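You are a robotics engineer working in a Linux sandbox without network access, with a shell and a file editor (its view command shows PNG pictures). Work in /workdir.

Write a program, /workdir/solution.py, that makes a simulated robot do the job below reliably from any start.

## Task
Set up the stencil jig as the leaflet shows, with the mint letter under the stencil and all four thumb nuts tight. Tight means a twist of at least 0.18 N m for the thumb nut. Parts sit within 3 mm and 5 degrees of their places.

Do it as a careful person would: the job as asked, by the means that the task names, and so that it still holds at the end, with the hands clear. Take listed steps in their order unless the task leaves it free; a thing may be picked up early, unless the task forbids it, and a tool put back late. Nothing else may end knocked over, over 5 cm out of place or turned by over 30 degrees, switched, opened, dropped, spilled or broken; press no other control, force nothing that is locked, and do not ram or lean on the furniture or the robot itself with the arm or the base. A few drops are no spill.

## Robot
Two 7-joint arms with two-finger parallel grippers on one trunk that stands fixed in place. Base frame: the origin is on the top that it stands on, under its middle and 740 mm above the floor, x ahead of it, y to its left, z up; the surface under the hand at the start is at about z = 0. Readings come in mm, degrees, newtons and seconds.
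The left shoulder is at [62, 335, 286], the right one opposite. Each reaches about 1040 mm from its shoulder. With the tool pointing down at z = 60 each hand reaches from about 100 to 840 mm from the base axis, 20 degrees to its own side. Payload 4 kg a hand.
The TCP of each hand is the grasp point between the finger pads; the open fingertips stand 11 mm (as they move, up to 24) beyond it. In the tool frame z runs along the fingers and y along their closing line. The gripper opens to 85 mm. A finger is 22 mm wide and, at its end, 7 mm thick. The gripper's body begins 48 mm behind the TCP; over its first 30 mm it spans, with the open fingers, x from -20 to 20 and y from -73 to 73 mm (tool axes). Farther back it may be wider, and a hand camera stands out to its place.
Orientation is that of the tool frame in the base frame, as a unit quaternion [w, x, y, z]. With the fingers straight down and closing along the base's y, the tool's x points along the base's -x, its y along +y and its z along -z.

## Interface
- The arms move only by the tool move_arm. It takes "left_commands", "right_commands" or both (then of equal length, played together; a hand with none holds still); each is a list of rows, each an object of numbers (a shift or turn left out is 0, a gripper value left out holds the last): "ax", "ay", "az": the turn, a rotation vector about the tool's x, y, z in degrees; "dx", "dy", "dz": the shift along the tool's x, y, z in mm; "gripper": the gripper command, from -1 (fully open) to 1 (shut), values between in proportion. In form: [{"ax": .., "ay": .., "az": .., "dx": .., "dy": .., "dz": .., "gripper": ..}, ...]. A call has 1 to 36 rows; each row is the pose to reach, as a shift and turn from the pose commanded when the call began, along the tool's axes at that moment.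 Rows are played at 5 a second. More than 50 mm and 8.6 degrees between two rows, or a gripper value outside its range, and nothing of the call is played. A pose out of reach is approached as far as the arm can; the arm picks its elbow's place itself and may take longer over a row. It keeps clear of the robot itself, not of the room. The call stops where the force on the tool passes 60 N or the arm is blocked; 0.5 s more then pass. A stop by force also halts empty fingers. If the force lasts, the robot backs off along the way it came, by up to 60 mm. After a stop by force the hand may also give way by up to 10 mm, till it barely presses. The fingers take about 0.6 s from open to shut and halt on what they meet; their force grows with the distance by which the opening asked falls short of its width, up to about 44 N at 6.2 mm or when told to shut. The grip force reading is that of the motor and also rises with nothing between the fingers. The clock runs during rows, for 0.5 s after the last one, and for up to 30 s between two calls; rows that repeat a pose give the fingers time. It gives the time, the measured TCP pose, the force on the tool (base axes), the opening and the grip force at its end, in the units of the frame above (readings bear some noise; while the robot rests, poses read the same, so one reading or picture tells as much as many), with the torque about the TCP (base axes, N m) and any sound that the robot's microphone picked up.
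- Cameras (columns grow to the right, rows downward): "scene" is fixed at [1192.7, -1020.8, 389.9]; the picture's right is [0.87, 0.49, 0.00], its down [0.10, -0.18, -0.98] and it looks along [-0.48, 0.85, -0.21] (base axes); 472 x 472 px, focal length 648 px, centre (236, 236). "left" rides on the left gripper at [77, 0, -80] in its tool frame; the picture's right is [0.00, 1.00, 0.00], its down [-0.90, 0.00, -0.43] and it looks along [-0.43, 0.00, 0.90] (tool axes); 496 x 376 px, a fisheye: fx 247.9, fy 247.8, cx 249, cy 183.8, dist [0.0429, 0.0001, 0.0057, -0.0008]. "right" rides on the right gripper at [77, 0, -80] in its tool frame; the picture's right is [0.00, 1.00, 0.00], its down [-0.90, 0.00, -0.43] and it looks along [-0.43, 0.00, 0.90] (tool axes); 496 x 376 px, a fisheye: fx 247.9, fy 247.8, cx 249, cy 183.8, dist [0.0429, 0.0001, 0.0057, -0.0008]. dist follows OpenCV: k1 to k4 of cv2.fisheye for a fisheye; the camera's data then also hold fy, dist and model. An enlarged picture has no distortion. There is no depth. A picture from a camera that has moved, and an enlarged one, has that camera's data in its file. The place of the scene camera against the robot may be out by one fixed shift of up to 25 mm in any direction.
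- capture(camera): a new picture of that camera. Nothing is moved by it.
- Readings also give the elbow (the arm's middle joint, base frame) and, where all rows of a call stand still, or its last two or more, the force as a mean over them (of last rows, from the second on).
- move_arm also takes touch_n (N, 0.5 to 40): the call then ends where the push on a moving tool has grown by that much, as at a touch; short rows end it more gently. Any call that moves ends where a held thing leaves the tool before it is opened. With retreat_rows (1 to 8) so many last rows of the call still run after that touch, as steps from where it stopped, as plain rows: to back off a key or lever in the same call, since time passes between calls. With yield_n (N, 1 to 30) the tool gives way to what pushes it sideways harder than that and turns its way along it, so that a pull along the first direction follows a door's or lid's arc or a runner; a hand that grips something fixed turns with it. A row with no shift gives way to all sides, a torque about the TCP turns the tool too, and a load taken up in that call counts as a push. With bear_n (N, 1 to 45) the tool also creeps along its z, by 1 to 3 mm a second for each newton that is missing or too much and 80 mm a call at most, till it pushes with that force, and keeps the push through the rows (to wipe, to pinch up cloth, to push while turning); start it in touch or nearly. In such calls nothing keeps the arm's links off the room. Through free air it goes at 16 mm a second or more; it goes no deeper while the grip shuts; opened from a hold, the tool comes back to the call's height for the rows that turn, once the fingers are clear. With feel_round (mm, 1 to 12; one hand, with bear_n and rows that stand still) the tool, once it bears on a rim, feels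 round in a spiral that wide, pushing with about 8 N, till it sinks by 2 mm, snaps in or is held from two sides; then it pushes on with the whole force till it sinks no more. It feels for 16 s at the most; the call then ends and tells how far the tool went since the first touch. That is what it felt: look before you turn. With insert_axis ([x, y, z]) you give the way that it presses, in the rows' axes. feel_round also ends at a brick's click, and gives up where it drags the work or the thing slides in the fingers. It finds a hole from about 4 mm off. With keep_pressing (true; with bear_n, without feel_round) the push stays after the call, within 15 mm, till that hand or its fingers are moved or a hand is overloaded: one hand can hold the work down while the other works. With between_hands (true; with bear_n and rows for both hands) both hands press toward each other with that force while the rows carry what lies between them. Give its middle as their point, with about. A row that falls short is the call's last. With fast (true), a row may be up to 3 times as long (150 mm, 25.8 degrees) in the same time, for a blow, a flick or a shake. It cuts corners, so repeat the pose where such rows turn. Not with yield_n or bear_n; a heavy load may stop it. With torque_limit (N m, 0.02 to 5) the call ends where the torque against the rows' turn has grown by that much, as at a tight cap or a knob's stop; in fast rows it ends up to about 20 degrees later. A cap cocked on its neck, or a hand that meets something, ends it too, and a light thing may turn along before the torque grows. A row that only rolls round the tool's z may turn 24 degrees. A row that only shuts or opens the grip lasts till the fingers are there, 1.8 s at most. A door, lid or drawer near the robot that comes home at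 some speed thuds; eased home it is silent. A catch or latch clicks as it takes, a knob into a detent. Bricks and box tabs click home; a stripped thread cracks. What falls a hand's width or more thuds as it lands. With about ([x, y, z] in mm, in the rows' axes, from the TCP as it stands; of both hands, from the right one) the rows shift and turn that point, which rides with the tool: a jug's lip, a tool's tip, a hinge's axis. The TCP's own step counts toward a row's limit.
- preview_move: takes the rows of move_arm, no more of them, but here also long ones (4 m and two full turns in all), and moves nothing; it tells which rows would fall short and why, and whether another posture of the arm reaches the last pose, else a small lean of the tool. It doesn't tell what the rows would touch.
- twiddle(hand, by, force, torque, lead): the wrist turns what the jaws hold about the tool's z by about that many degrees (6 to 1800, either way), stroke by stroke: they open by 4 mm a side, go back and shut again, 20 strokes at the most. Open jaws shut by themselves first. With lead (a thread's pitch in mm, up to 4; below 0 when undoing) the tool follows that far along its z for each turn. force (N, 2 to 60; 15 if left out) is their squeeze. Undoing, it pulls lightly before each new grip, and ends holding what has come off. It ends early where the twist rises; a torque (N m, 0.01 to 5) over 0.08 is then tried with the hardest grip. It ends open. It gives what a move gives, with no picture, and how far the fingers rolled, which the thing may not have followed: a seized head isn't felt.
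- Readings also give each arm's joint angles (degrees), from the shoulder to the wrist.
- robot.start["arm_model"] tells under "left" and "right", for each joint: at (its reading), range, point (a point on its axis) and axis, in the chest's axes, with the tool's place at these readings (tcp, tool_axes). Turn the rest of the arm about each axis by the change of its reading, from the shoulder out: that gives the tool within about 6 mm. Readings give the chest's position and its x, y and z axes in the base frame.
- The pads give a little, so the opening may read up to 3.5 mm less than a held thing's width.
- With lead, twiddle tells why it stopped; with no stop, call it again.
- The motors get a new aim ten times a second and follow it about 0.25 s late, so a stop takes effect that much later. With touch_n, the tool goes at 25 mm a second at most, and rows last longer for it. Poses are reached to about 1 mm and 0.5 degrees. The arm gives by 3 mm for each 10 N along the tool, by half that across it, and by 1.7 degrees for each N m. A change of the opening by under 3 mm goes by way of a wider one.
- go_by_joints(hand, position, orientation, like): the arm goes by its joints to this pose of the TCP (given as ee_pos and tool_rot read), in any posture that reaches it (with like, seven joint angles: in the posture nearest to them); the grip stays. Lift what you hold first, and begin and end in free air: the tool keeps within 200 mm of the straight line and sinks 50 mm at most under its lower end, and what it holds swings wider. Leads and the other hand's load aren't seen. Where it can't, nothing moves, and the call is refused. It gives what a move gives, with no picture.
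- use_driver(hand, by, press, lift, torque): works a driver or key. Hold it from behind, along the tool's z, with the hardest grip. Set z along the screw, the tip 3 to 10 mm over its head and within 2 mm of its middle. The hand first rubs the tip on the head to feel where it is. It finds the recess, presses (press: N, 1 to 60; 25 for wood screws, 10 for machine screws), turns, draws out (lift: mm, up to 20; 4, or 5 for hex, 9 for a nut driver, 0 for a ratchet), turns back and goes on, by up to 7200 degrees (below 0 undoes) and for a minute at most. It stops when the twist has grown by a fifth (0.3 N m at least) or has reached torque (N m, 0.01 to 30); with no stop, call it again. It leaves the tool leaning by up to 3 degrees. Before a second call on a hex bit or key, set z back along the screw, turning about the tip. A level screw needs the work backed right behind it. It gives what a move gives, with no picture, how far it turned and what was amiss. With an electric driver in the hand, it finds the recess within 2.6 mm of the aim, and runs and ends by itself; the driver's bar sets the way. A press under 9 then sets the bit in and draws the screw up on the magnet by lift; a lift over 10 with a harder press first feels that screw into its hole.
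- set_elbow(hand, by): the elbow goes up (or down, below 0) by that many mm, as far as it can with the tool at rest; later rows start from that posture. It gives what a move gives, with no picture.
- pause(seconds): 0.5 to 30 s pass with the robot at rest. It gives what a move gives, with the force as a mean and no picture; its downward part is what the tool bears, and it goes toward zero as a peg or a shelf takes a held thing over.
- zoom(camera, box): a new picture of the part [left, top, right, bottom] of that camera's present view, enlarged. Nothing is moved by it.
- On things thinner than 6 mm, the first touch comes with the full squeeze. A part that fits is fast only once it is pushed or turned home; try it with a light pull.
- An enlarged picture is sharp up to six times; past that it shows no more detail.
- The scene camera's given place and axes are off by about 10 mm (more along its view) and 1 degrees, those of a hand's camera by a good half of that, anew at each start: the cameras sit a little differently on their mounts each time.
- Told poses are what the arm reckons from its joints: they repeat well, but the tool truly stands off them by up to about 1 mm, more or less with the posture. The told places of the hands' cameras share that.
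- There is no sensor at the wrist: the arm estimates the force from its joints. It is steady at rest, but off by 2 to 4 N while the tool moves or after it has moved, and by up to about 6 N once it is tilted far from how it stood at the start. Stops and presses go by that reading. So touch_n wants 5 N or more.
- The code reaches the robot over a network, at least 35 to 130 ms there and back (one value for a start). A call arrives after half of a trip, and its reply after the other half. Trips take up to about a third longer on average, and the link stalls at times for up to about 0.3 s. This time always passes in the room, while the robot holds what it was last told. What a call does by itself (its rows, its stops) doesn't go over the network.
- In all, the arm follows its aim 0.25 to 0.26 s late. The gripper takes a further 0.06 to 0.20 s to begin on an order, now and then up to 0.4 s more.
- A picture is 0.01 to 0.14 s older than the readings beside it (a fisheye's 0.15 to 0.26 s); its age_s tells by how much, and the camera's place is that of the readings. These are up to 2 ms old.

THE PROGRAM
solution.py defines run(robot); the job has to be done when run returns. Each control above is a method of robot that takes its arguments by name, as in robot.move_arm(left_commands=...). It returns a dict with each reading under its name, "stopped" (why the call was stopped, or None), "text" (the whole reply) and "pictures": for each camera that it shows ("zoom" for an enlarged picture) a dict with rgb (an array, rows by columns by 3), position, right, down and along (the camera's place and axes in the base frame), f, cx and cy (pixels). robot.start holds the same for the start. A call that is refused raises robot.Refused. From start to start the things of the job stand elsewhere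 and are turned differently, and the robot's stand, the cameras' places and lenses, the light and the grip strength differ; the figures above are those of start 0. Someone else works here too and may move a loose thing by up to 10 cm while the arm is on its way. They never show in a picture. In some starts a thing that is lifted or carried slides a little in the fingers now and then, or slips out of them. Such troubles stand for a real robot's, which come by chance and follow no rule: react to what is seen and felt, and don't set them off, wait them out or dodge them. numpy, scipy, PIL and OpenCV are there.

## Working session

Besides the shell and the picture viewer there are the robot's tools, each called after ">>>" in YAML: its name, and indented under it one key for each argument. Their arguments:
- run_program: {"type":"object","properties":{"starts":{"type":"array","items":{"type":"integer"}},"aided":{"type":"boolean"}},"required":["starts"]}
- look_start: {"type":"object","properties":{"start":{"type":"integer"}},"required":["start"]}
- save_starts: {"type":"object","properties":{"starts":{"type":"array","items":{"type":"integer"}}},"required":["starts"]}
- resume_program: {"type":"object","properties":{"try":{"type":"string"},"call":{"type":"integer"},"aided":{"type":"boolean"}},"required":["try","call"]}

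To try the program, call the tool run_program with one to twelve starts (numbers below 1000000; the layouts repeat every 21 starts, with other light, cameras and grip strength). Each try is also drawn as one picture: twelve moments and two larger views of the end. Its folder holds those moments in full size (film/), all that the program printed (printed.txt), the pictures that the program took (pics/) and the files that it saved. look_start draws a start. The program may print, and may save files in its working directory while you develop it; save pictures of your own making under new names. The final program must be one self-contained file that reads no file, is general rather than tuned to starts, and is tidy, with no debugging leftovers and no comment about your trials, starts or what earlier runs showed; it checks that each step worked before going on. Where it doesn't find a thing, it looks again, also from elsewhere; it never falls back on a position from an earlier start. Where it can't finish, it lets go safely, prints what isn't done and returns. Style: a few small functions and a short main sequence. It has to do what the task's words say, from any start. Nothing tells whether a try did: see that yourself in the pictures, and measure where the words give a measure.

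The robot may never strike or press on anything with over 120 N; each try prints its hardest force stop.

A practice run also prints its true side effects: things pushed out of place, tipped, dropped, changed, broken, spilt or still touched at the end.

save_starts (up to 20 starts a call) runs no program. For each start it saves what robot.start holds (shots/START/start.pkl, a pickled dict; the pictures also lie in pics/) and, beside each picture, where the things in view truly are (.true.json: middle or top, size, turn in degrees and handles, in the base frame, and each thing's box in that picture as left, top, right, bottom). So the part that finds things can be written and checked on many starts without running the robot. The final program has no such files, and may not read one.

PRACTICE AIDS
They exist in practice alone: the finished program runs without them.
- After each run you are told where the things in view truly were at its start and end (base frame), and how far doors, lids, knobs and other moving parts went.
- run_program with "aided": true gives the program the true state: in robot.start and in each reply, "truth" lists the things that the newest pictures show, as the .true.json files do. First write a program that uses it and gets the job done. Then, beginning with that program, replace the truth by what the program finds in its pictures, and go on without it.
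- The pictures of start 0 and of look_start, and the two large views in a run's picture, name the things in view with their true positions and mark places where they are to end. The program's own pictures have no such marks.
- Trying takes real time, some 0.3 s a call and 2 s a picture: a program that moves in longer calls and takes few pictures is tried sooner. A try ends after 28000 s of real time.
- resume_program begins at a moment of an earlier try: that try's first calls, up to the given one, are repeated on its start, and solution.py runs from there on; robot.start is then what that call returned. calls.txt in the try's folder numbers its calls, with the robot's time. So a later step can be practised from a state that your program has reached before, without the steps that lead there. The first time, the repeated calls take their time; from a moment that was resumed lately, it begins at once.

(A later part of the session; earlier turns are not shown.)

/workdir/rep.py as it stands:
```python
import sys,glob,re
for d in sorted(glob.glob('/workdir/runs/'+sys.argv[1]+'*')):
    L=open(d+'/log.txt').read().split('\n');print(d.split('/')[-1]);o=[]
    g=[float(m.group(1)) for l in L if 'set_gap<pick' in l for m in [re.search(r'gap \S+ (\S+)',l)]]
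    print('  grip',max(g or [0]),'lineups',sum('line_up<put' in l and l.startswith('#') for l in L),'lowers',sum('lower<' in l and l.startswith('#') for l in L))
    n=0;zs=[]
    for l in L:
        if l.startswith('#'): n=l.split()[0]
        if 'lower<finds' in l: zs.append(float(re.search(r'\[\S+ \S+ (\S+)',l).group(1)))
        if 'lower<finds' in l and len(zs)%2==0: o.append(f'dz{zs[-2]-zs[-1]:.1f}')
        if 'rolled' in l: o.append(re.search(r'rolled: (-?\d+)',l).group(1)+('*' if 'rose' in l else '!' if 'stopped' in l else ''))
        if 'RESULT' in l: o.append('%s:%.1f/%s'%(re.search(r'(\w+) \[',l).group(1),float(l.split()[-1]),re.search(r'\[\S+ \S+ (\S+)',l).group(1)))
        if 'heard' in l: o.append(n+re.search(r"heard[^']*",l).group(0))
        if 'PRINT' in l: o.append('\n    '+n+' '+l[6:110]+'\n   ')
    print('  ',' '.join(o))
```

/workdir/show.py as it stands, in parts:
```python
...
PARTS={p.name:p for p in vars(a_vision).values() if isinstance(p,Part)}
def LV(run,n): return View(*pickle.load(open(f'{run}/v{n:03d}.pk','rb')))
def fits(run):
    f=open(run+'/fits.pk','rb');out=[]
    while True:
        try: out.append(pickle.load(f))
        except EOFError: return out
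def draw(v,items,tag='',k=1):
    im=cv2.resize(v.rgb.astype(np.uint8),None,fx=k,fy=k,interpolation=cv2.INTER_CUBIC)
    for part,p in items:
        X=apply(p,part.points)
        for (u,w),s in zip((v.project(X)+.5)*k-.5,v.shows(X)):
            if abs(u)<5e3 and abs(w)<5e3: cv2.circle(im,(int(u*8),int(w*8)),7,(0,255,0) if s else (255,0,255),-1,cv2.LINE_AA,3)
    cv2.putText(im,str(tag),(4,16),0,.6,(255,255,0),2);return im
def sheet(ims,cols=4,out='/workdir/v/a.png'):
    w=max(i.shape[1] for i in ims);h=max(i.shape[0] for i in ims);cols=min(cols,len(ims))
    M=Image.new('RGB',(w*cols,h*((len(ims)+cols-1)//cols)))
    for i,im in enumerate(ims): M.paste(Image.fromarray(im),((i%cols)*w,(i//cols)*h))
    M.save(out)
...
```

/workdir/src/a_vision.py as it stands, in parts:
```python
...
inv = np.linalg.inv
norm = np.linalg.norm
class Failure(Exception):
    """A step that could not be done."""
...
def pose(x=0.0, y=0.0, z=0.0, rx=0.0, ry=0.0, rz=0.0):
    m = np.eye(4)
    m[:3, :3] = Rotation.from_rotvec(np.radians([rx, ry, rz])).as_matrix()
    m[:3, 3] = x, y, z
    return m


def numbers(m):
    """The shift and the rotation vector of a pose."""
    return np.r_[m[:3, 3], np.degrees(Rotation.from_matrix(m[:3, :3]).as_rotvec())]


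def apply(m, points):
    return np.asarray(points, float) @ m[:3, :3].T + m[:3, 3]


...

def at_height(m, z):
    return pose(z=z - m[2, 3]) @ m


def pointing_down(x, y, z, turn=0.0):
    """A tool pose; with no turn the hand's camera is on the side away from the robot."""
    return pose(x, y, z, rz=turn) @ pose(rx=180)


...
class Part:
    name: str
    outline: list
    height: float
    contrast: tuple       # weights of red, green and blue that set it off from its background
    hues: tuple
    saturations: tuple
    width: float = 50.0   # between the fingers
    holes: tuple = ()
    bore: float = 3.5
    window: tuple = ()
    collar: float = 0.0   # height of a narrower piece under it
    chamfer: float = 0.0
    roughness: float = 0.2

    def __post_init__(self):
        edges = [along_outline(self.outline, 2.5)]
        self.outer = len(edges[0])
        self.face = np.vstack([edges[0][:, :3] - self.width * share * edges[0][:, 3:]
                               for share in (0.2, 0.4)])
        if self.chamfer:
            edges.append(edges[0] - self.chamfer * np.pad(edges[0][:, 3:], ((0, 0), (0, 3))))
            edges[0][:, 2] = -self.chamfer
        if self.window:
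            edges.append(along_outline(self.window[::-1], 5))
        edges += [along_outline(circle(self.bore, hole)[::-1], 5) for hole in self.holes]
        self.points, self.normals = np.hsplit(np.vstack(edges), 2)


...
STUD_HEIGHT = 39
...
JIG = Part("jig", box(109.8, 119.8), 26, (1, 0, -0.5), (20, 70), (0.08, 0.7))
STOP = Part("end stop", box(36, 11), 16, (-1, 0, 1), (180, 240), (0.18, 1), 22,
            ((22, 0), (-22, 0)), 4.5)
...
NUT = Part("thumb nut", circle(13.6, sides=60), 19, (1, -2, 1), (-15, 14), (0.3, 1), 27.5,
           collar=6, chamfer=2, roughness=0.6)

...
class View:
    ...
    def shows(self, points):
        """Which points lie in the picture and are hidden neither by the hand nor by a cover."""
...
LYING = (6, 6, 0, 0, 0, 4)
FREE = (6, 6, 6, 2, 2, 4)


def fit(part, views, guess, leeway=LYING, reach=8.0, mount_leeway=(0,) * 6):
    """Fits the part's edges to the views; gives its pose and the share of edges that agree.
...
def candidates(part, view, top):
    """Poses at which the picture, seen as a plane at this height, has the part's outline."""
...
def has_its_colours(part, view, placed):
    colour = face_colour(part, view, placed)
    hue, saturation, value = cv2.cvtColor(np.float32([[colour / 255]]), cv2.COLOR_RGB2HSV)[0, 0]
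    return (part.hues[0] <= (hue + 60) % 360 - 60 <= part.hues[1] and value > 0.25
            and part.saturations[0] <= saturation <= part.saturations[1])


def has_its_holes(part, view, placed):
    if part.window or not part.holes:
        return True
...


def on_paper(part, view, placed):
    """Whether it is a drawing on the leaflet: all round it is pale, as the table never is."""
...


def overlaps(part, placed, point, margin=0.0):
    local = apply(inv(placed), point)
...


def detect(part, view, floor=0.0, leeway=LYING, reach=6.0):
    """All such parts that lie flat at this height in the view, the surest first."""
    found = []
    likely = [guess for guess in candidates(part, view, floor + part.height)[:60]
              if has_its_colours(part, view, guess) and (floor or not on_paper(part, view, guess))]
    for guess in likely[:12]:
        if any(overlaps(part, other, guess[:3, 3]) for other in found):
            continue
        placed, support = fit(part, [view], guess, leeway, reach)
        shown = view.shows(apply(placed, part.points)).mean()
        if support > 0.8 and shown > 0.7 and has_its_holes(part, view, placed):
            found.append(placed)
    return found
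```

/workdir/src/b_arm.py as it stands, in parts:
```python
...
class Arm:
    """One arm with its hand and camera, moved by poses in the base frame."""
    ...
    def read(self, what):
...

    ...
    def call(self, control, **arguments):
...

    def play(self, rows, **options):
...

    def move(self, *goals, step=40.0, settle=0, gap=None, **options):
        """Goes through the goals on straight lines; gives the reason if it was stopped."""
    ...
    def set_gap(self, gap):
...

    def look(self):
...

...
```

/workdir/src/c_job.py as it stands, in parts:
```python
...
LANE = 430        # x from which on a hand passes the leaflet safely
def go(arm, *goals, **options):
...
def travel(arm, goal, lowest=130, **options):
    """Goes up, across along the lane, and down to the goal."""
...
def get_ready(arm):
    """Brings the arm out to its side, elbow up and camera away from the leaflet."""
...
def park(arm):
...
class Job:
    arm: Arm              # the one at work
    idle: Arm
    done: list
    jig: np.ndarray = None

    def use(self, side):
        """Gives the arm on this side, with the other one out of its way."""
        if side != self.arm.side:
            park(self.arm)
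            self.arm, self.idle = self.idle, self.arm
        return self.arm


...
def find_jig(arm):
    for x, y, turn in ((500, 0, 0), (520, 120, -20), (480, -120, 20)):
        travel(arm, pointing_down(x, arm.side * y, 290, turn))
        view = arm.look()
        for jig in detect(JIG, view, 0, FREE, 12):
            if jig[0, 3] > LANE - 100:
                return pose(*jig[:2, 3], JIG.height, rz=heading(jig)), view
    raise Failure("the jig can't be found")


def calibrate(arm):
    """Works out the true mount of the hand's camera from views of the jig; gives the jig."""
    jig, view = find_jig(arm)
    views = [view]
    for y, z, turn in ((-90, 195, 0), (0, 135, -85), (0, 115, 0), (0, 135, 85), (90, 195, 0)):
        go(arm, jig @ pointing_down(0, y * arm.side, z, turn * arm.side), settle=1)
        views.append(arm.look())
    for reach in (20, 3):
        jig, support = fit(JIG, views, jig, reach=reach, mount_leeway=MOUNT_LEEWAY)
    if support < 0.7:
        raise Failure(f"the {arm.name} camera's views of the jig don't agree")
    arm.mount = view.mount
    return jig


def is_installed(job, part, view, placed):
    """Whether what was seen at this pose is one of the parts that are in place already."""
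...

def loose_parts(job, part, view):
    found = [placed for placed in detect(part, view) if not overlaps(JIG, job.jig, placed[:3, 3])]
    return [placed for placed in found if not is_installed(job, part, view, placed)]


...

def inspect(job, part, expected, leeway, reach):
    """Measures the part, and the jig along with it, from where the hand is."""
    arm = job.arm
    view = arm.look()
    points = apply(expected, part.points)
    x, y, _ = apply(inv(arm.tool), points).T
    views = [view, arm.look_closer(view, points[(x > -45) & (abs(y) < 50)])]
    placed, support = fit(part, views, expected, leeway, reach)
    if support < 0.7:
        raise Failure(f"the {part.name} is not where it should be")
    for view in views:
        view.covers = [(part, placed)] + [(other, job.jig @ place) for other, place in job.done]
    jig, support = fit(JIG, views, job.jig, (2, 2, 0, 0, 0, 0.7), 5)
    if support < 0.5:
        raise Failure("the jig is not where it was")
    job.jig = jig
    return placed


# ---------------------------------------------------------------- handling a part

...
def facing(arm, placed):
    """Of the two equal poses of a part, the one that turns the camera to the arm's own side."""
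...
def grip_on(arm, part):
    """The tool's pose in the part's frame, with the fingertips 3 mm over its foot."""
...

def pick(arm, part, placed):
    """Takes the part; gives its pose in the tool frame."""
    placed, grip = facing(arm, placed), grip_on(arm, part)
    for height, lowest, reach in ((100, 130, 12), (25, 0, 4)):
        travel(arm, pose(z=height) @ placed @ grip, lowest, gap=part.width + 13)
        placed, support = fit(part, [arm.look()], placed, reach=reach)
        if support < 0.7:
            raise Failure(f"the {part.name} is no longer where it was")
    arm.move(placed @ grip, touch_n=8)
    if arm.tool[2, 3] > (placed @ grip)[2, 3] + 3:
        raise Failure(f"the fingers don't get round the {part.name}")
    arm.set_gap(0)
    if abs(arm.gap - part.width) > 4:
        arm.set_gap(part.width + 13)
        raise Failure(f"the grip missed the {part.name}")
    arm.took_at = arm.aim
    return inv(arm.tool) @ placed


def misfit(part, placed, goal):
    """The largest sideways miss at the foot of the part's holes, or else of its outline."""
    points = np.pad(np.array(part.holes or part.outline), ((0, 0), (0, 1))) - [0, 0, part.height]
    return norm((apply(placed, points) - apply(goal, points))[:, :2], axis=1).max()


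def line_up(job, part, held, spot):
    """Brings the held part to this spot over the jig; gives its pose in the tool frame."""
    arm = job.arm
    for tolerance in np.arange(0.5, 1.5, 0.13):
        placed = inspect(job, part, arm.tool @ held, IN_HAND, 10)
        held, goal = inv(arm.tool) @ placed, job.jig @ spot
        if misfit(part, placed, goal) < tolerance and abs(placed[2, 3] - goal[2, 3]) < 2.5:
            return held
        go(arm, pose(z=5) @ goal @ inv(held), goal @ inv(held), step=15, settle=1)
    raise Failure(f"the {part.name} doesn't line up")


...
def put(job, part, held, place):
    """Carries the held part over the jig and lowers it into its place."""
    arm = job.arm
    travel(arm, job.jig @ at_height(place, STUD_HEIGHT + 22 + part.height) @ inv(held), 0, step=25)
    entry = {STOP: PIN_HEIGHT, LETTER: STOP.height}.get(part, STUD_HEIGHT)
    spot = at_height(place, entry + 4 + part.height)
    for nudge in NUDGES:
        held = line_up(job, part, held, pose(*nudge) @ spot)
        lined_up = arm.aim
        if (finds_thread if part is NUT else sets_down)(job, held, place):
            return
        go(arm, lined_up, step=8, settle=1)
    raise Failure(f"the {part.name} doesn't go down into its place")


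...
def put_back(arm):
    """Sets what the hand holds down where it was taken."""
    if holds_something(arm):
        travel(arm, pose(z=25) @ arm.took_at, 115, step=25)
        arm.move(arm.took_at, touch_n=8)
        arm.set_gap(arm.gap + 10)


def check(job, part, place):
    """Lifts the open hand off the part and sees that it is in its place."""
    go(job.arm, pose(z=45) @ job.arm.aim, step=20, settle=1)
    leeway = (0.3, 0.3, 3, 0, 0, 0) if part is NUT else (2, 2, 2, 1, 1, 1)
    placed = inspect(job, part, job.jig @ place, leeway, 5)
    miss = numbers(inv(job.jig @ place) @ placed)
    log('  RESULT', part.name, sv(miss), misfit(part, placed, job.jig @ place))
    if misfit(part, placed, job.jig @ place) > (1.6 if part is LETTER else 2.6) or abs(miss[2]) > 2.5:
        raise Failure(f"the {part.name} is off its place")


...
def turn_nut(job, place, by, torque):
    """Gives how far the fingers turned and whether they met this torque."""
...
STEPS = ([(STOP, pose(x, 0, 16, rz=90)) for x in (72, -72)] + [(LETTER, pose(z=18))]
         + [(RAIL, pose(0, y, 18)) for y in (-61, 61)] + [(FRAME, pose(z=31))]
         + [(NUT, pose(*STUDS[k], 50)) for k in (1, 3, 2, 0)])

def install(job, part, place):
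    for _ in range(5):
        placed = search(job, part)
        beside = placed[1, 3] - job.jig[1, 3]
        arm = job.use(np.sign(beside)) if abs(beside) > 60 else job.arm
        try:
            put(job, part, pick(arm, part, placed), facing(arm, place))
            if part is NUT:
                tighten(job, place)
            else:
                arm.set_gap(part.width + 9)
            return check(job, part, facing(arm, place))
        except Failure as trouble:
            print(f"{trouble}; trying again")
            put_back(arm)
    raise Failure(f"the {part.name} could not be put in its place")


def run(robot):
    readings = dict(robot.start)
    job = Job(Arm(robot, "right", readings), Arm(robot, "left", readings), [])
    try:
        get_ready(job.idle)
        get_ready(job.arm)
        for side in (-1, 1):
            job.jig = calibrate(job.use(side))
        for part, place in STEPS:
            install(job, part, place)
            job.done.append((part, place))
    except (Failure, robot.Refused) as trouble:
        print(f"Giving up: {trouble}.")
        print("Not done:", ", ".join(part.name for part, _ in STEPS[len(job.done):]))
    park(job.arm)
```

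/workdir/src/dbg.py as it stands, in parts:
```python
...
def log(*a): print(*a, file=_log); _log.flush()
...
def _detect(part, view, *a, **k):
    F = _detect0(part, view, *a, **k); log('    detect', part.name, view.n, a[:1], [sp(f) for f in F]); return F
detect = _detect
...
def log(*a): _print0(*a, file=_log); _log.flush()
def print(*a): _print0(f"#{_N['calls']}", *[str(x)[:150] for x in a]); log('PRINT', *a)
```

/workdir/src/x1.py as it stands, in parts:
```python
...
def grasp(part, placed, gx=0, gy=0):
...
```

```bash
cd /workdir && export OMP_NUM_THREADS=1 OPENBLAS_NUM_THREADS=1; awk '/^#30 /,/^#42 /' runs/014_start6/log.txt | cut -c1-220; echo; awk '/^#183 /,/^#213 /' runs/014_start11/log.txt | cut -c1-220; python3 - <<'E'
from show import *
ims=[]
for run,ns in(('runs/014_start6',(34,38,39)),('runs/014_start11',(186,190,202,204,208,209))):
    F=fits(run)
    for n in ns:
        try:
            it={f[0]:f[3] for f in F if n in f[1]}
            ims.append(draw(LV(run,n),[(PARTS[k],p) for k,p in it.items()],n))
        except Exception as e: print(e)
sheet(ims)
E
```

```text
#30 t61.4 l travel<search [500.3 -130.7 290 -0 -0.1 -0.2] F [-0.5 -0.6 -1.5] T [0.03 -0.12 0.09] gap 85.3 0.1  
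    fit jig search<install [31] [460.23 -130.64 26 0 0 -0.01] d [0.05 0.13 0 0 0 0.01] 1.0
    detect end stop 31 () ['[347.88 237.35 16 0 0 -77.37]', '[456.89 242.56 16 0 0 74.35]']
#32 t67.2 l travel<pick [457.1 242.3 127.2 0.1 0.1 74.3] F [0.6 -0.1 -0.3] T [-0.03 0.07 0.06] gap 35.7 0.1  
    fit end stop pick<install [33] [457.09 243.16 16 0 0 74.19] d [0.64 -0.03 0 0 0 -0.15] 1.0
#34 t69.0 l travel<pick [456.8 243.4 51.6 0.1 0.1 74.3] F [-0.4 0.9 1] T [-0.2 0.1 0.06] gap 35.7 0.1  
    fit end stop pick<install [35] [456.98 242.59 16 0 0 74.22] d [-0.58 -0.05 0 0 0 0.02] 1.0
#36 t70.8 l pick<install [456.8 242.7 27.2 0.1 0.1 74.3] F [-0.5 1.4 -0.2] T [-0.24 0.04 0.11] gap 35.4 0.2 {'touch_n': 8} 
#37 t72.0 l set_gap<pick [456.6 242.8 27 0.1 0.1 74.3] F [-0.8 1.5 -0.3] T [-0.27 -0.03 0.12] gap 22.1 28.1  
#38 t77.0 l travel<put [531.2 -130.8 114.5 0 -0.2 90.2] F [0.3 1.4 1] T [-0.18 0.14 0.04] gap 0.0 20.1  
    fit end stop inspect<line_up [39, 40] [531.36 -127.65 103.86 -0.52 0.16 90.24] d [3.27 0.31 0.36 0.03 0.36 0.18] 0.37
PRINT the end stop is not where it should be; trying again
#41 t78.1 l travel<search [531.5 -131 116 -0.1 -0.2 90.2] F [0.4 0.7 0.2] T [-0.22 0.23 0.02] gap 0.0 20.5  ['stopped in row 1 (left hand): the held thing left the tool; the commanded pose is now the measured one']
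PRINT Giving up: the left arm was stopped in row 1 (left hand): the held thing left the tool; the commanded pose is now the measured one.
PRINT Not done: end stop, end stop, letter, side rail, side rail, stencil frame, thumb nut, thumb nut, thumb nut, thumb nut
#42 t83.4 l travel<park [479.8 460.6 288.1 -0.2 -0.1 -0] F [0.2 -0.1 -0.6] T [0.06 0.07 0.09] gap 0.0 19.9  

[Errno 2] No such file or directory: 'runs/014_start6/v034.pk'
[Errno 2] No such file or directory: 'runs/014_start6/v038.pk'
[Errno 2] No such file or directory: 'runs/014_start11/v186.pk'
[Errno 2] No such file or directory: 'runs/014_start11/v190.pk'
[Errno 2] No such file or directory: 'runs/014_start11/v202.pk'
[Errno 2] No such file or directory: 'runs/014_start11/v204.pk'
[Errno 2] No such file or directory: 'runs/014_start11/v208.pk'
```

```bash
cd /workdir && export OMP_NUM_THREADS=1 OPENBLAS_NUM_THREADS=1; cat > lg.py <<'E'
import sys,glob
d=glob.glob('/workdir/runs/'+sys.argv[1])[0];a,b=int(sys.argv[2]),int(sys.argv[3]);n=0
for l in open(d+'/log.txt'):
    if l.startswith('#'): n=int(l.split()[0][1:])
    if a<=n<=b: print(l.rstrip()[:int(sys.argv[4]) if len(sys.argv)>4 else 220])
E
python3 lg.py 014_start11 183 190;  python3 lg.py 014_start11 199 213; python3 show.py 014_start11 185 187 191 203 205 209 210
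```

```text
#184 t460.7 r travel<search [499.6 -29.9 289.3 0.3 -0.1 0.2] F [-0.9 -0.1 -0.4] T [0.15 -0.06 -0.08] gap 42.5 0.0
    fit jig search<install [185] [458.53 -29.87 26 0 0 0.3] d [-0.69 -0.26 0 0 0 0.11] 0.82
    detect thumb nut 185 () ['[656.29 54.07 19 0 0 0]', '[585.31 -236.41 19 0 0 0]', '[595.45 158.45 19 0 0 0]']
#186 t464.2 r travel<pick [585.1 -236.9 126.3 0.1 -0.2 -0.3] F [0 0.3 1] T [0.04 0.07 0.04] gap 40.3 0.1
    fit thumb nut pick<install [187] [583.94 -236.09 19 0 0 0] d [-1.38 0.32 0 0 0 0] 0.68
PRINT the thumb nut is no longer where it was; trying again
#188 t467.8 r travel<search [499.8 -30 289.6 -0.1 -0.1 -0] F [-0.7 0.1 -0.7] T [0.17 -0.17 0.04] gap 40.3 0.0
    fit jig search<install [189] [458.79 -30.03 26 0 0 0.26] d [0.26 -0.16 0 0 0 -0.04] 0.83
    detect thumb nut 189 () ['[656.68 54.02 19 0 0 0]', '[585.07 -236.53 19 0 0 0]', '[595.88 158.29 19 0 0 0]']
#190 t471.3 r travel<pick [584.7 -236.8 125.8 -0 -0.1 -0] F [-0.3 0.9 0.9] T [-0.14 0.04 0.06] gap 40.3 0.0
    fit thumb nut pick<install [191] [583.63 -236.55 19 0 0 0] d [-1.44 -0.03 0 0 0 0] 0.66
PRINT the thumb nut is no longer where it was; trying again
#200 t488.2 r travel<search [500.1 -29.1 289.6 -0 0.1 0] F [-1 1 -1.4] T [0.01 -0.15 0.02] gap 40.3 0.1
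    fit jig search<install [201] [458.71 -29.73 26 0 0 0.24] d [-0.06 -0.07 0 0 0 0] 0.84
    detect thumb nut 201 () ['[656.28 53.87 19 0 0 0]', '[585.32 -236.16 19 0 0 0]', '[595.92 158.86 19 0 0 0]']
#202 t491.6 r travel<pick [585.7 -236.3 126.5 0.1 0.1 -0] F [-0.5 -0.2 0] T [0.23 -0.06 -0.07] gap 40.3 0.1
    fit thumb nut pick<install [203] [583.9 -236.07 19 0 0 0] d [-1.42 0.09 0 0 0 0] 0.7
#204 t493.4 r travel<pick [584.2 -236.2 52.2 0.1 0.1 -0] F [-0.8 1 0] T [0.12 -0.06 -0.08] gap 40.3 0.1
    fit thumb nut pick<install [205] [583.79 -236.67 19 0 0 0] d [-0.1 -0.6 0 0 0 0] 0.89
#206 t495.1 r pick<install [583.5 -236.8 27 0.1 0.1 -0] F [-1.5 0.4 2.1] T [0.03 -0.14 -0.04] gap 40.3 0.0 {'touch_n': 8}
#207 t496.3 r set_gap<pick [583.4 -236.9 26.9 0.1 0.1 -0] F [-1.4 0.5 1.8] T [0.03 -0.16 -0.1] gap 27.5 32.9
#208 t499.5 r travel<put [538.6 -89.9 113.6 0.2 0.1 0.5] F [-1.5 0.7 -1.1] T [-0.05 -0.14 -0.13] gap 27.5 33.3
    fit thumb nut inspect<line_up [209, 210] [539.62 -90.01 106.63 -0.04 -1.44 0.46] d [0.62 -0.36 0.93 -0.16 -1.43 -0] 0.69
PRINT the thumb nut is not where it should be; trying again
#211 t502.8 r travel<put_back [583.9 -237.3 51.9 -0.2 -0 0.1] F [-0.7 -0.5 0.4] T [0.27 -0.12 -0.02] gap 27.5 32.5
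#212 t504.5 r put_back<install [583.2 -236.9 27.2 -0.2 -0 0.1] F [-0.5 1.4 0.8] T [0.02 -0.02 -0.11] gap 27.5 33.2 {'touch_n': 8}
#213 t505.5 r set_gap<put_back [583.2 -236.9 27.4 -0.2 -0 0.1] F [-0.3 1.3 0.6] T [-0.05 0.01 -0.06] gap 37.6 0.1
PRINT Giving up: the thumb nut could not be put in its place.
PRINT Not done: thumb nut, thumb nut, thumb nut
```

View /workdir/v/a.png

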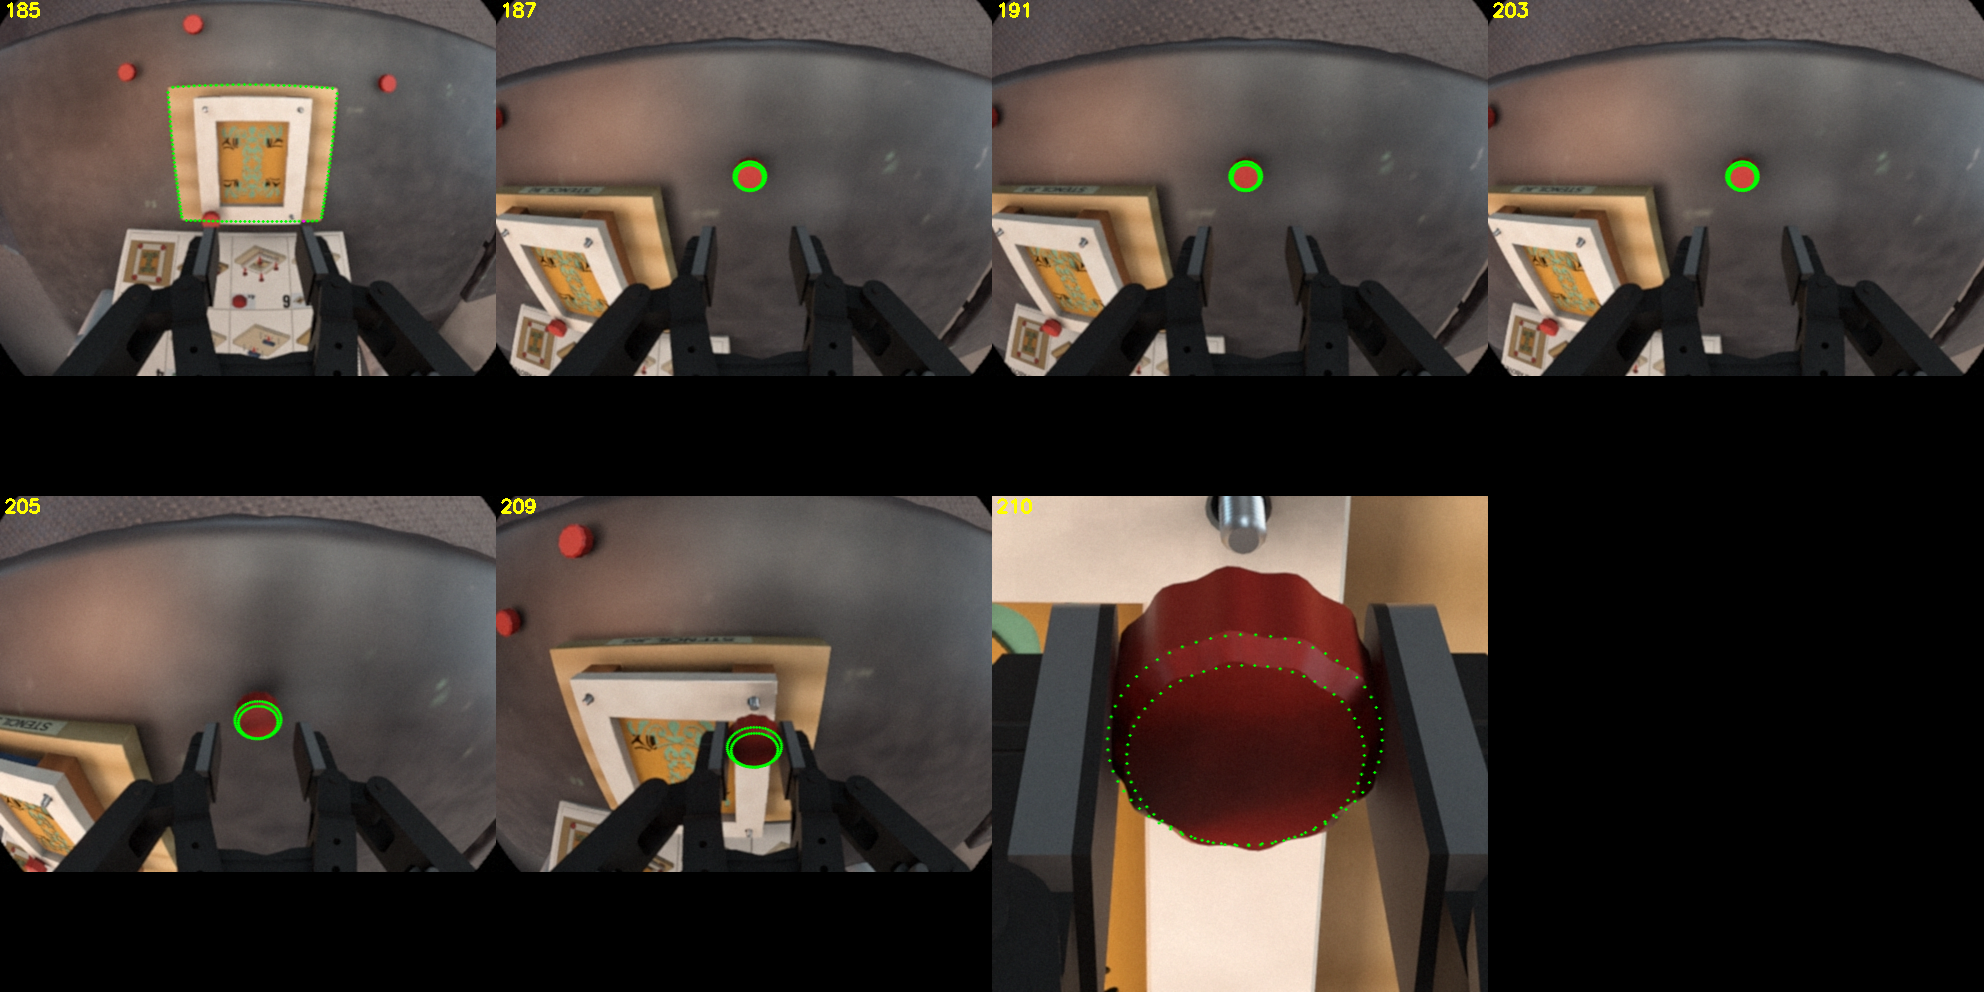

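```bash
cd /workdir && cat > stat.py <<'E'
import sys,glob,re,collections,numpy as np
np.set_printoptions(suppress=True,precision=2,linewidth=170)
S=collections.defaultdict(list)
for pat in sys.argv[1:]:
  for d in sorted(glob.glob('/workdir/runs/'+pat+'*')):
    for l in open(d+'/log.txt'):
        m=re.match(r'\s+fit (.*?) (\w+<\w+) (\[.*?\]) \[(.*?)\] d \[(.*?)\] (\S+)',l)
        if m:
            S[m.group(1),m.group(2)].append(float(m.group(6)))
            dd=np.array(m.group(5).split(),float)
            if 'line_up' in m.group(2) and abs(dd).max()>2: print(d[-11:],m.group(1),m.group(3),dd,m.group(6))
for k in sorted(S): print(k,len(S[k]),np.sort(S[k])[:9],np.median(S[k]))
E
mv stat.py stats.py; python3 stats.py 014 013_start2 013_start7
```

```text
014_start10 jig [113, 114] [-0.89 -2.18  0.    0.    0.    0.05] 1.0
014_start11 end stop [39, 40] [ 0.4   0.41 -2.19  0.02  0.18  0.07] 0.89
/014_start3 jig [107, 108] [-2.65  0.9   0.    0.    0.    0.27] 1.0
/014_start3 jig [155, 156] [ 2.03 -0.66  0.    0.    0.   -0.33] 1.0
/014_start3 jig [283, 284] [-2.03  0.55  0.    0.    0.    0.2 ] 0.98
/014_start6 end stop [39, 40] [3.27 0.31 0.36 0.03 0.36 0.18] 0.37
/013_start7 jig [157, 158] [2.3  0.59 0.   0.   0.   0.03] 0.66
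('end stop', 'inspect<check') 14 [0.94 0.96 0.96 0.96 0.96 0.96 0.97 0.97 0.97] 0.97
('end stop', 'inspect<line_up') 34 [0.37 0.85 0.86 0.86 0.86 0.86 0.87 0.87 0.87] 0.89
('end stop', 'pick<install') 30 [1. 1. 1. 1. 1. 1. 1. 1. 1.] 1.0
('jig', 'calibrate<run') 32 [0.99 0.99 0.99 0.99 0.99 0.99 0.99 0.99 0.99] 1.0
('jig', 'inspect<check') 61 [0.64 0.72 0.94 0.95 0.95 0.96 0.96 0.96 0.96] 0.99
('jig', 'inspect<line_up') 164 [0.58 0.66 0.67 0.67 0.68 0.68 0.69 0.7  0.7 ] 0.98
('jig', 'search<install') 70 [0.82 0.82 0.82 0.83 0.83 0.83 0.83 0.83 0.83] 1.0
('letter', 'inspect<check') 7 [0.92 0.95 0.96 0.97 0.98 0.98 0.98] 0.97
('letter', 'inspect<line_up') 20 [0.88 0.89 0.9  0.91 0.91 0.92 0.92 0.93 0.93] 0.94
('letter', 'pick<install') 16 [0.11 0.94 0.98 0.99 0.99 0.99 0.99 0.99 0.99] 0.99
('side rail', 'inspect<check') 14 [0.86 0.88 0.89 0.89 0.89 0.9  0.9  0.91 0.91] 0.905
('side rail', 'inspect<line_up') 39 [0.86 0.86 0.86 0.87 0.87 0.87 0.87 0.88 0.88] 0.91
('side rail', 'pick<install') 28 [0.96 0.96 0.97 1.   1.   1.   1.   1.   1.  ] 1.0
('stencil frame', 'inspect<check') 7 [0.96 0.97 0.97 0.98 0.98 0.98 0.98] 0.98
('stencil frame', 'inspect<line_up') 24 [0.91 0.94 0.95 0.95 0.95 0.95 0.95 0.95 0.95] 0.965
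('stencil frame', 'pick<install') 16 [0.95 0.97 0.98 0.99 0.99 1.   1.   1.   1.  ] 1.0
('thumb nut', 'inspect<check') 19 [0.76 0.79 0.8  0.82 0.83 0.84 0.84 0.84 0.85] 0.85
('thumb nut', 'inspect<line_up') 49 [0.69 0.77 0.78 0.78 0.79 0.79 0.79 0.79 0.79] 0.82
('thumb nut', 'pick<install') 46 [0.02 0.66 0.67 0.68 0.69 0.7  0.72 0.74 0.75] 0.81
```

```bash
cd /workdir && python3 - <<'E'
s=open('src/a_vision.py').read()
s=s.replace('''    roughness: float = 0.2
''','''    roughness: float = 0.2
    evidence: float = 0.7  # the share of its edges that must be seen
''')
s=s.replace("chamfer=2, roughness=0.6)","chamfer=2, roughness=0.6, evidence=0.55)")
s=s.replace('''def at_height(m, z):''','''def tilt(m):
    return np.degrees(np.arccos(min(abs(m[2, 2]), 1)))


def at_height(m, z):''')
old=s[s.index("def detect("):]
s=s.replace(old,'''def detect(part, views, floor=0.0, leeway=LYING, reaches=(6,)):
    """All such parts that lie at about this height in the views, the surest first."""
    view, found = views[0], []
    likely = [guess for guess in candidates(part, view, floor + part.height)[:60]
              if has_its_colours(part, view, guess) and (floor or not on_paper(part, view, guess))]
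    for placed in likely[:10]:
        if any(overlaps(part, other, placed[:3, 3]) for other in found):
            continue
        for reach in reaches:
            placed, support = fit(part, views, placed, leeway, reach)
        shown = view.shows(apply(placed, part.points)).mean()
        if support > part.evidence + 0.1 and shown > 0.7 and has_its_holes(part, view, placed):
            found.append(placed)
    return found
''')
s=s.replace("FREE = (6, 6, 6, 2, 2, 4)\n","FREE = (6, 6, 6, 2, 2, 4)\nASKEW = (6, 6, 8, 12, 12, 6)\n")
open('src/a_vision.py','w').write(s)

s=open('src/dbg.py').read()
s=s.replace("view.n, a[:1]","[v.n for v in view], a[:1]")
open('src/dbg.py','w').write(s)

s=open('src/c_job.py').read()
s=s.replace("detect(JIG, view, 0, FREE, 12)","detect(JIG, [view], 0, FREE, (12,))")
s=s.replace("    jig: np.ndarray = None\n","    jig: np.ndarray = None\n    setbacks: int = 0     # in the present step\n")
a=s.index("def loose_parts"); b=s.index("def inspect(")
s=s[:a]+'''def follow_jig(job, views, leeway, *covers):
    """Measures the jig anew, by those of its edges that no part hides."""
    for view in views:
        view.covers = [(part, job.jig @ place) for part, place in job.done] + list(covers)
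    jig, support = fit(JIG, views, job.jig, leeway, 5)
    for view in views:
        view.covers = []
    if support < 0.55:
        raise Failure("the jig is not where it was")
    job.jig = jig


def loose_parts(job, part, view):
    """Such parts on the table, and after a setback also those that lie on something or askew."""
    found = [placed for placed in detect(part, [view]) if not overlaps(JIG, job.jig, placed[:3, 3])]
    found.sort(key=lambda placed: -job.arm.side * placed[1, 3])
    if job.setbacks:
        go(job.arm, pose(-30, job.arm.side * 70, -40) @ job.arm.aim, settle=1)
        views = [view, job.arm.look()]
        fallen = [placed for floor in (8, 26, 44, 60)
                  for placed in detect(part, views, floor, ASKEW, (16, 6))]
        found = [placed for placed in fallen if not lies_on_table(part, placed)] + found
    return [placed for placed in found if not is_installed(job, part, view, placed)]


def lies_on_table(part, placed):
    return placed[2, 3] < part.height + 4


def search(job, part):
    """Looks for a loose part, from one place after another."""
    first = job.arm.side
    for x, y, z, turn in ((500, 0, 290, 0), (480, 300, 290, 0), (560, 130, 220, 0), (460, 330, 240, 60)):
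        for side in (first, -first)[:2 if y else 1]:
            arm = job.use(side)
            travel(arm, pointing_down(x, job.jig[1, 3] + side * y, z, side * turn))
            view = arm.look()
            if not y:
                follow_jig(job, [view], LYING)
            found = loose_parts(job, part, view)
            if found:
                return found[0]
    raise Failure(f"no loose {part.name} can be found")


'''+s[b:]
a=s.index("    if support < 0.7:\n        raise Failure(f\"the {part.name} is not where it should be\")"); b=s.index("    return placed\n\n\n# ---------------------------------------------------------------- handling")
s=s[:a]+'''    if support < part.evidence:
        raise Failure(f"the {part.name} is not where it should be")
    follow_jig(job, views, (2, 2, 0, 0, 0, 0.7), (part, placed))
'''+s[b:]
a=s.index("def pick("); b=s.index("def misfit(")
s=s[:a]+'''def grasp(job, part, placed):
    """The tool's pose for taking a part, upright as far as the fingers allow."""
    along = (0, 0, 0.3, -0.3)[job.setbacks % 4] * np.max(part.outline) * (part is not NUT)
    tool = placed @ pose(x=along) @ grip_on(job.arm, part)
    return tool @ pose(ry=np.degrees(np.arctan(tool[2, 0] / tool[2, 2])))


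def pick(job, part, placed):
    """Takes the part; gives its pose in the tool frame."""
    arm, views = job.arm, []
    placed, flat = facing(arm, placed), lies_on_table(part, placed)
    travel(arm, grasp(job, part, placed) @ pose(z=-100), gap=part.width + 13)
    for reach, height in ((12, 25), (4, 0)):
        views.append(arm.look())
        placed, support = fit(part, views[-1:] if flat else views, placed,
                              LYING if flat else ASKEW, reach)
        if support < part.evidence:
            raise Failure(f"the {part.name} is no longer where it was")
        goal = grasp(job, part, placed) @ pose(z=-height)
        arm.move(goal, settle=1, touch_n=10)
        if arm.tool[2, 3] - goal[2, 3] > part.height - 9:
            raise Failure(f"the fingers don't get round the {part.name}")
    arm.set_gap(0)
    if abs(arm.gap - part.width) > 4:
        arm.set_gap(part.width + 13)
        raise Failure(f"the grip missed the {part.name}")
    if flat or arm.took_at is None:
        arm.took_at = arm.aim
    return inv(arm.tool) @ placed


def check_grip(arm, part, held):
    if arm.gap < part.width - 5:
        raise Failure(f"the {part.name} has slipped out")
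    if tilt(held) > 9:
        raise Failure(f"the {part.name} is askew in the fingers")


'''+s[b:]
s=s.replace('''        held, goal = inv(arm.tool) @ placed, job.jig @ spot
''','''        held, goal = inv(arm.tool) @ placed, job.jig @ spot
        check_grip(arm, part, held)
''')
s=s.replace('''    travel(arm, job.jig @ at_height(place, STUD_HEIGHT + 22 + part.height) @ inv(held), 0, step=25)
''','''    check_grip(arm, part, held)
    over = job.jig @ at_height(place, STUD_HEIGHT + 22 + part.height) @ inv(held)
    travel(arm, over, over[2, 3] + 2.5 * tilt(arm.aim), step=25)
    check_grip(arm, part, held)
''')
s=s.replace('''        travel(arm, pose(z=25) @ arm.took_at, 115, step=25)
        arm.move(arm.took_at, touch_n=8)
        arm.set_gap(arm.gap + 10)
''','''        travel(arm, pose(z=70) @ arm.took_at, 160, step=25)
        arm.move(arm.took_at, touch_n=10)
    if arm.read("grip_force") > 8:
        arm.set_gap(arm.gap + 10)
''')
s=s.replace('''    leeway = (0.3, 0.3, 3, 0, 0, 0) if part is NUT else (2, 2, 2, 1, 1, 1)
    placed = inspect(job, part, job.jig @ place, leeway, 5)''','''    placed = inspect(job, part, job.jig @ place, (2, 2, 2, 1, 1, 1), 5)''')
s=s.replace("abs(miss[2]) > 2.5","abs(miss[2]) > 3")
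a=s.index("def install(")
s=s[:a]+'''def install(job, part, place):
    placed = search(job, part)
    beside = placed[1, 3] - job.jig[1, 3]
    arm = job.use(np.sign(beside)) if abs(beside) > 140 else job.arm
    put(job, part, pick(job, part, placed), facing(arm, place))
    if part is NUT:
        tighten(job, place)
    else:
        arm.set_gap(part.width + 9)
    check(job, part, facing(arm, place))


def recover(job):
    """Frees the hand and sees where the jig is now."""
    put_back(job.arm)
    job.jig = find_jig(job.arm)[0]


def persist(job, step):
    for job.setbacks in range(7):
        try:
            if job.setbacks:
                recover(job)
            return install(job, *step)
        except Failure as trouble:
            print(f"Setback: {trouble}.")
    raise Failure(f"the {step[0].name} could not be put in its place")


def run(robot):
    readings = dict(robot.start)
    job = Job(Arm(robot, "right", readings), Arm(robot, "left", readings), [])
    try:
        get_ready(job.idle)
        get_ready(job.arm)
        for side in (-1, 1):
            job.jig = calibrate(job.use(side))
        for step in STEPS:
            persist(job, step)
            job.done.append(step)
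    except (Failure, robot.Refused) as trouble:
        print(f"Giving up: {trouble}.")
        print("Not done:", ", ".join(part.name for part, _ in STEPS[len(job.done):]))
    put_back(job.arm)
    park(job.arm)
'''
open('src/c_job.py','w').write(s)
E
cat > src/x5.py <<'E'
# development only: lets go of each part once on its way, to exercise the recovery
_put0, _dropped, _rng = put, set(), []
def put(job, part, held, place):
    arm = job.arm
    if len(job.done) in _dropped: return _put0(job, part, held, place)
    _dropped.add(len(job.done))
    if not _rng: _rng.append(np.random.default_rng(int(abs(arm.mount[0, 3]) * 1e4)))
    over = job.jig @ at_height(place, STUD_HEIGHT + 22 + part.height) @ inv(held)
    up = at_height(arm.aim, over[2, 3]); f = _rng[0].uniform(0.1, 1)
    ch = numbers(inv(up) @ over); n = int(norm(ch[:3]) / 25) + 1; k = max(1, int(n * f))
    if part is STOP: go(arm, up); up = pose(x=max(0, LANE - up[0, 3])) @ up; ch = numbers(inv(up) @ over)
    go(arm, up)
    n = max(n, int(norm(ch[3:]) / 8) + 1)
    rows = [dict(zip(("dx", "dy", "dz", "ax", "ay", "az"), (ch * min(i + 1, n) / n).tolist())) for i in range(k + 3)]
    rows[k - 1]['gripper'] = 1 - 2 * (part.width + 4) / 85
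    arm.aim = up @ pose(*ch * min(k + 3, n) / n); arm.play(rows); arm.call('pause', seconds=1.5)
    T = arm.robot.capture(camera='scene')['truth']
    key = part.name.split()[-1]
    log('PRINT DROP', part.name, round(f, 2), [(t['centre'], t['yaw'], t['tilt']) for t in T if key in t['name'] and not any(norm(np.array(t['centre']) - (job.jig @ p)[:3, 3] + [0, 0, q.height / 2]) < 4 for q, p in job.done)])
    raise Failure('dropped')
def tighten(job, place):
    turn_nut(job, place, 270, 0.25)
_check0 = check
def check(job, part, place):
    if part is not NUT: _check0(job, part, place)
E
sed -i 's/l\[6:110\]+.\\n   ./l[6:230]/' rep.py
cat src/a_vision.py src/b_arm.py src/c_job.py src/dbg.py src/x5.py > solution.py; python3 -c "import solution"; rm -f log.txt fits.pk
```

```text
(no output)
```

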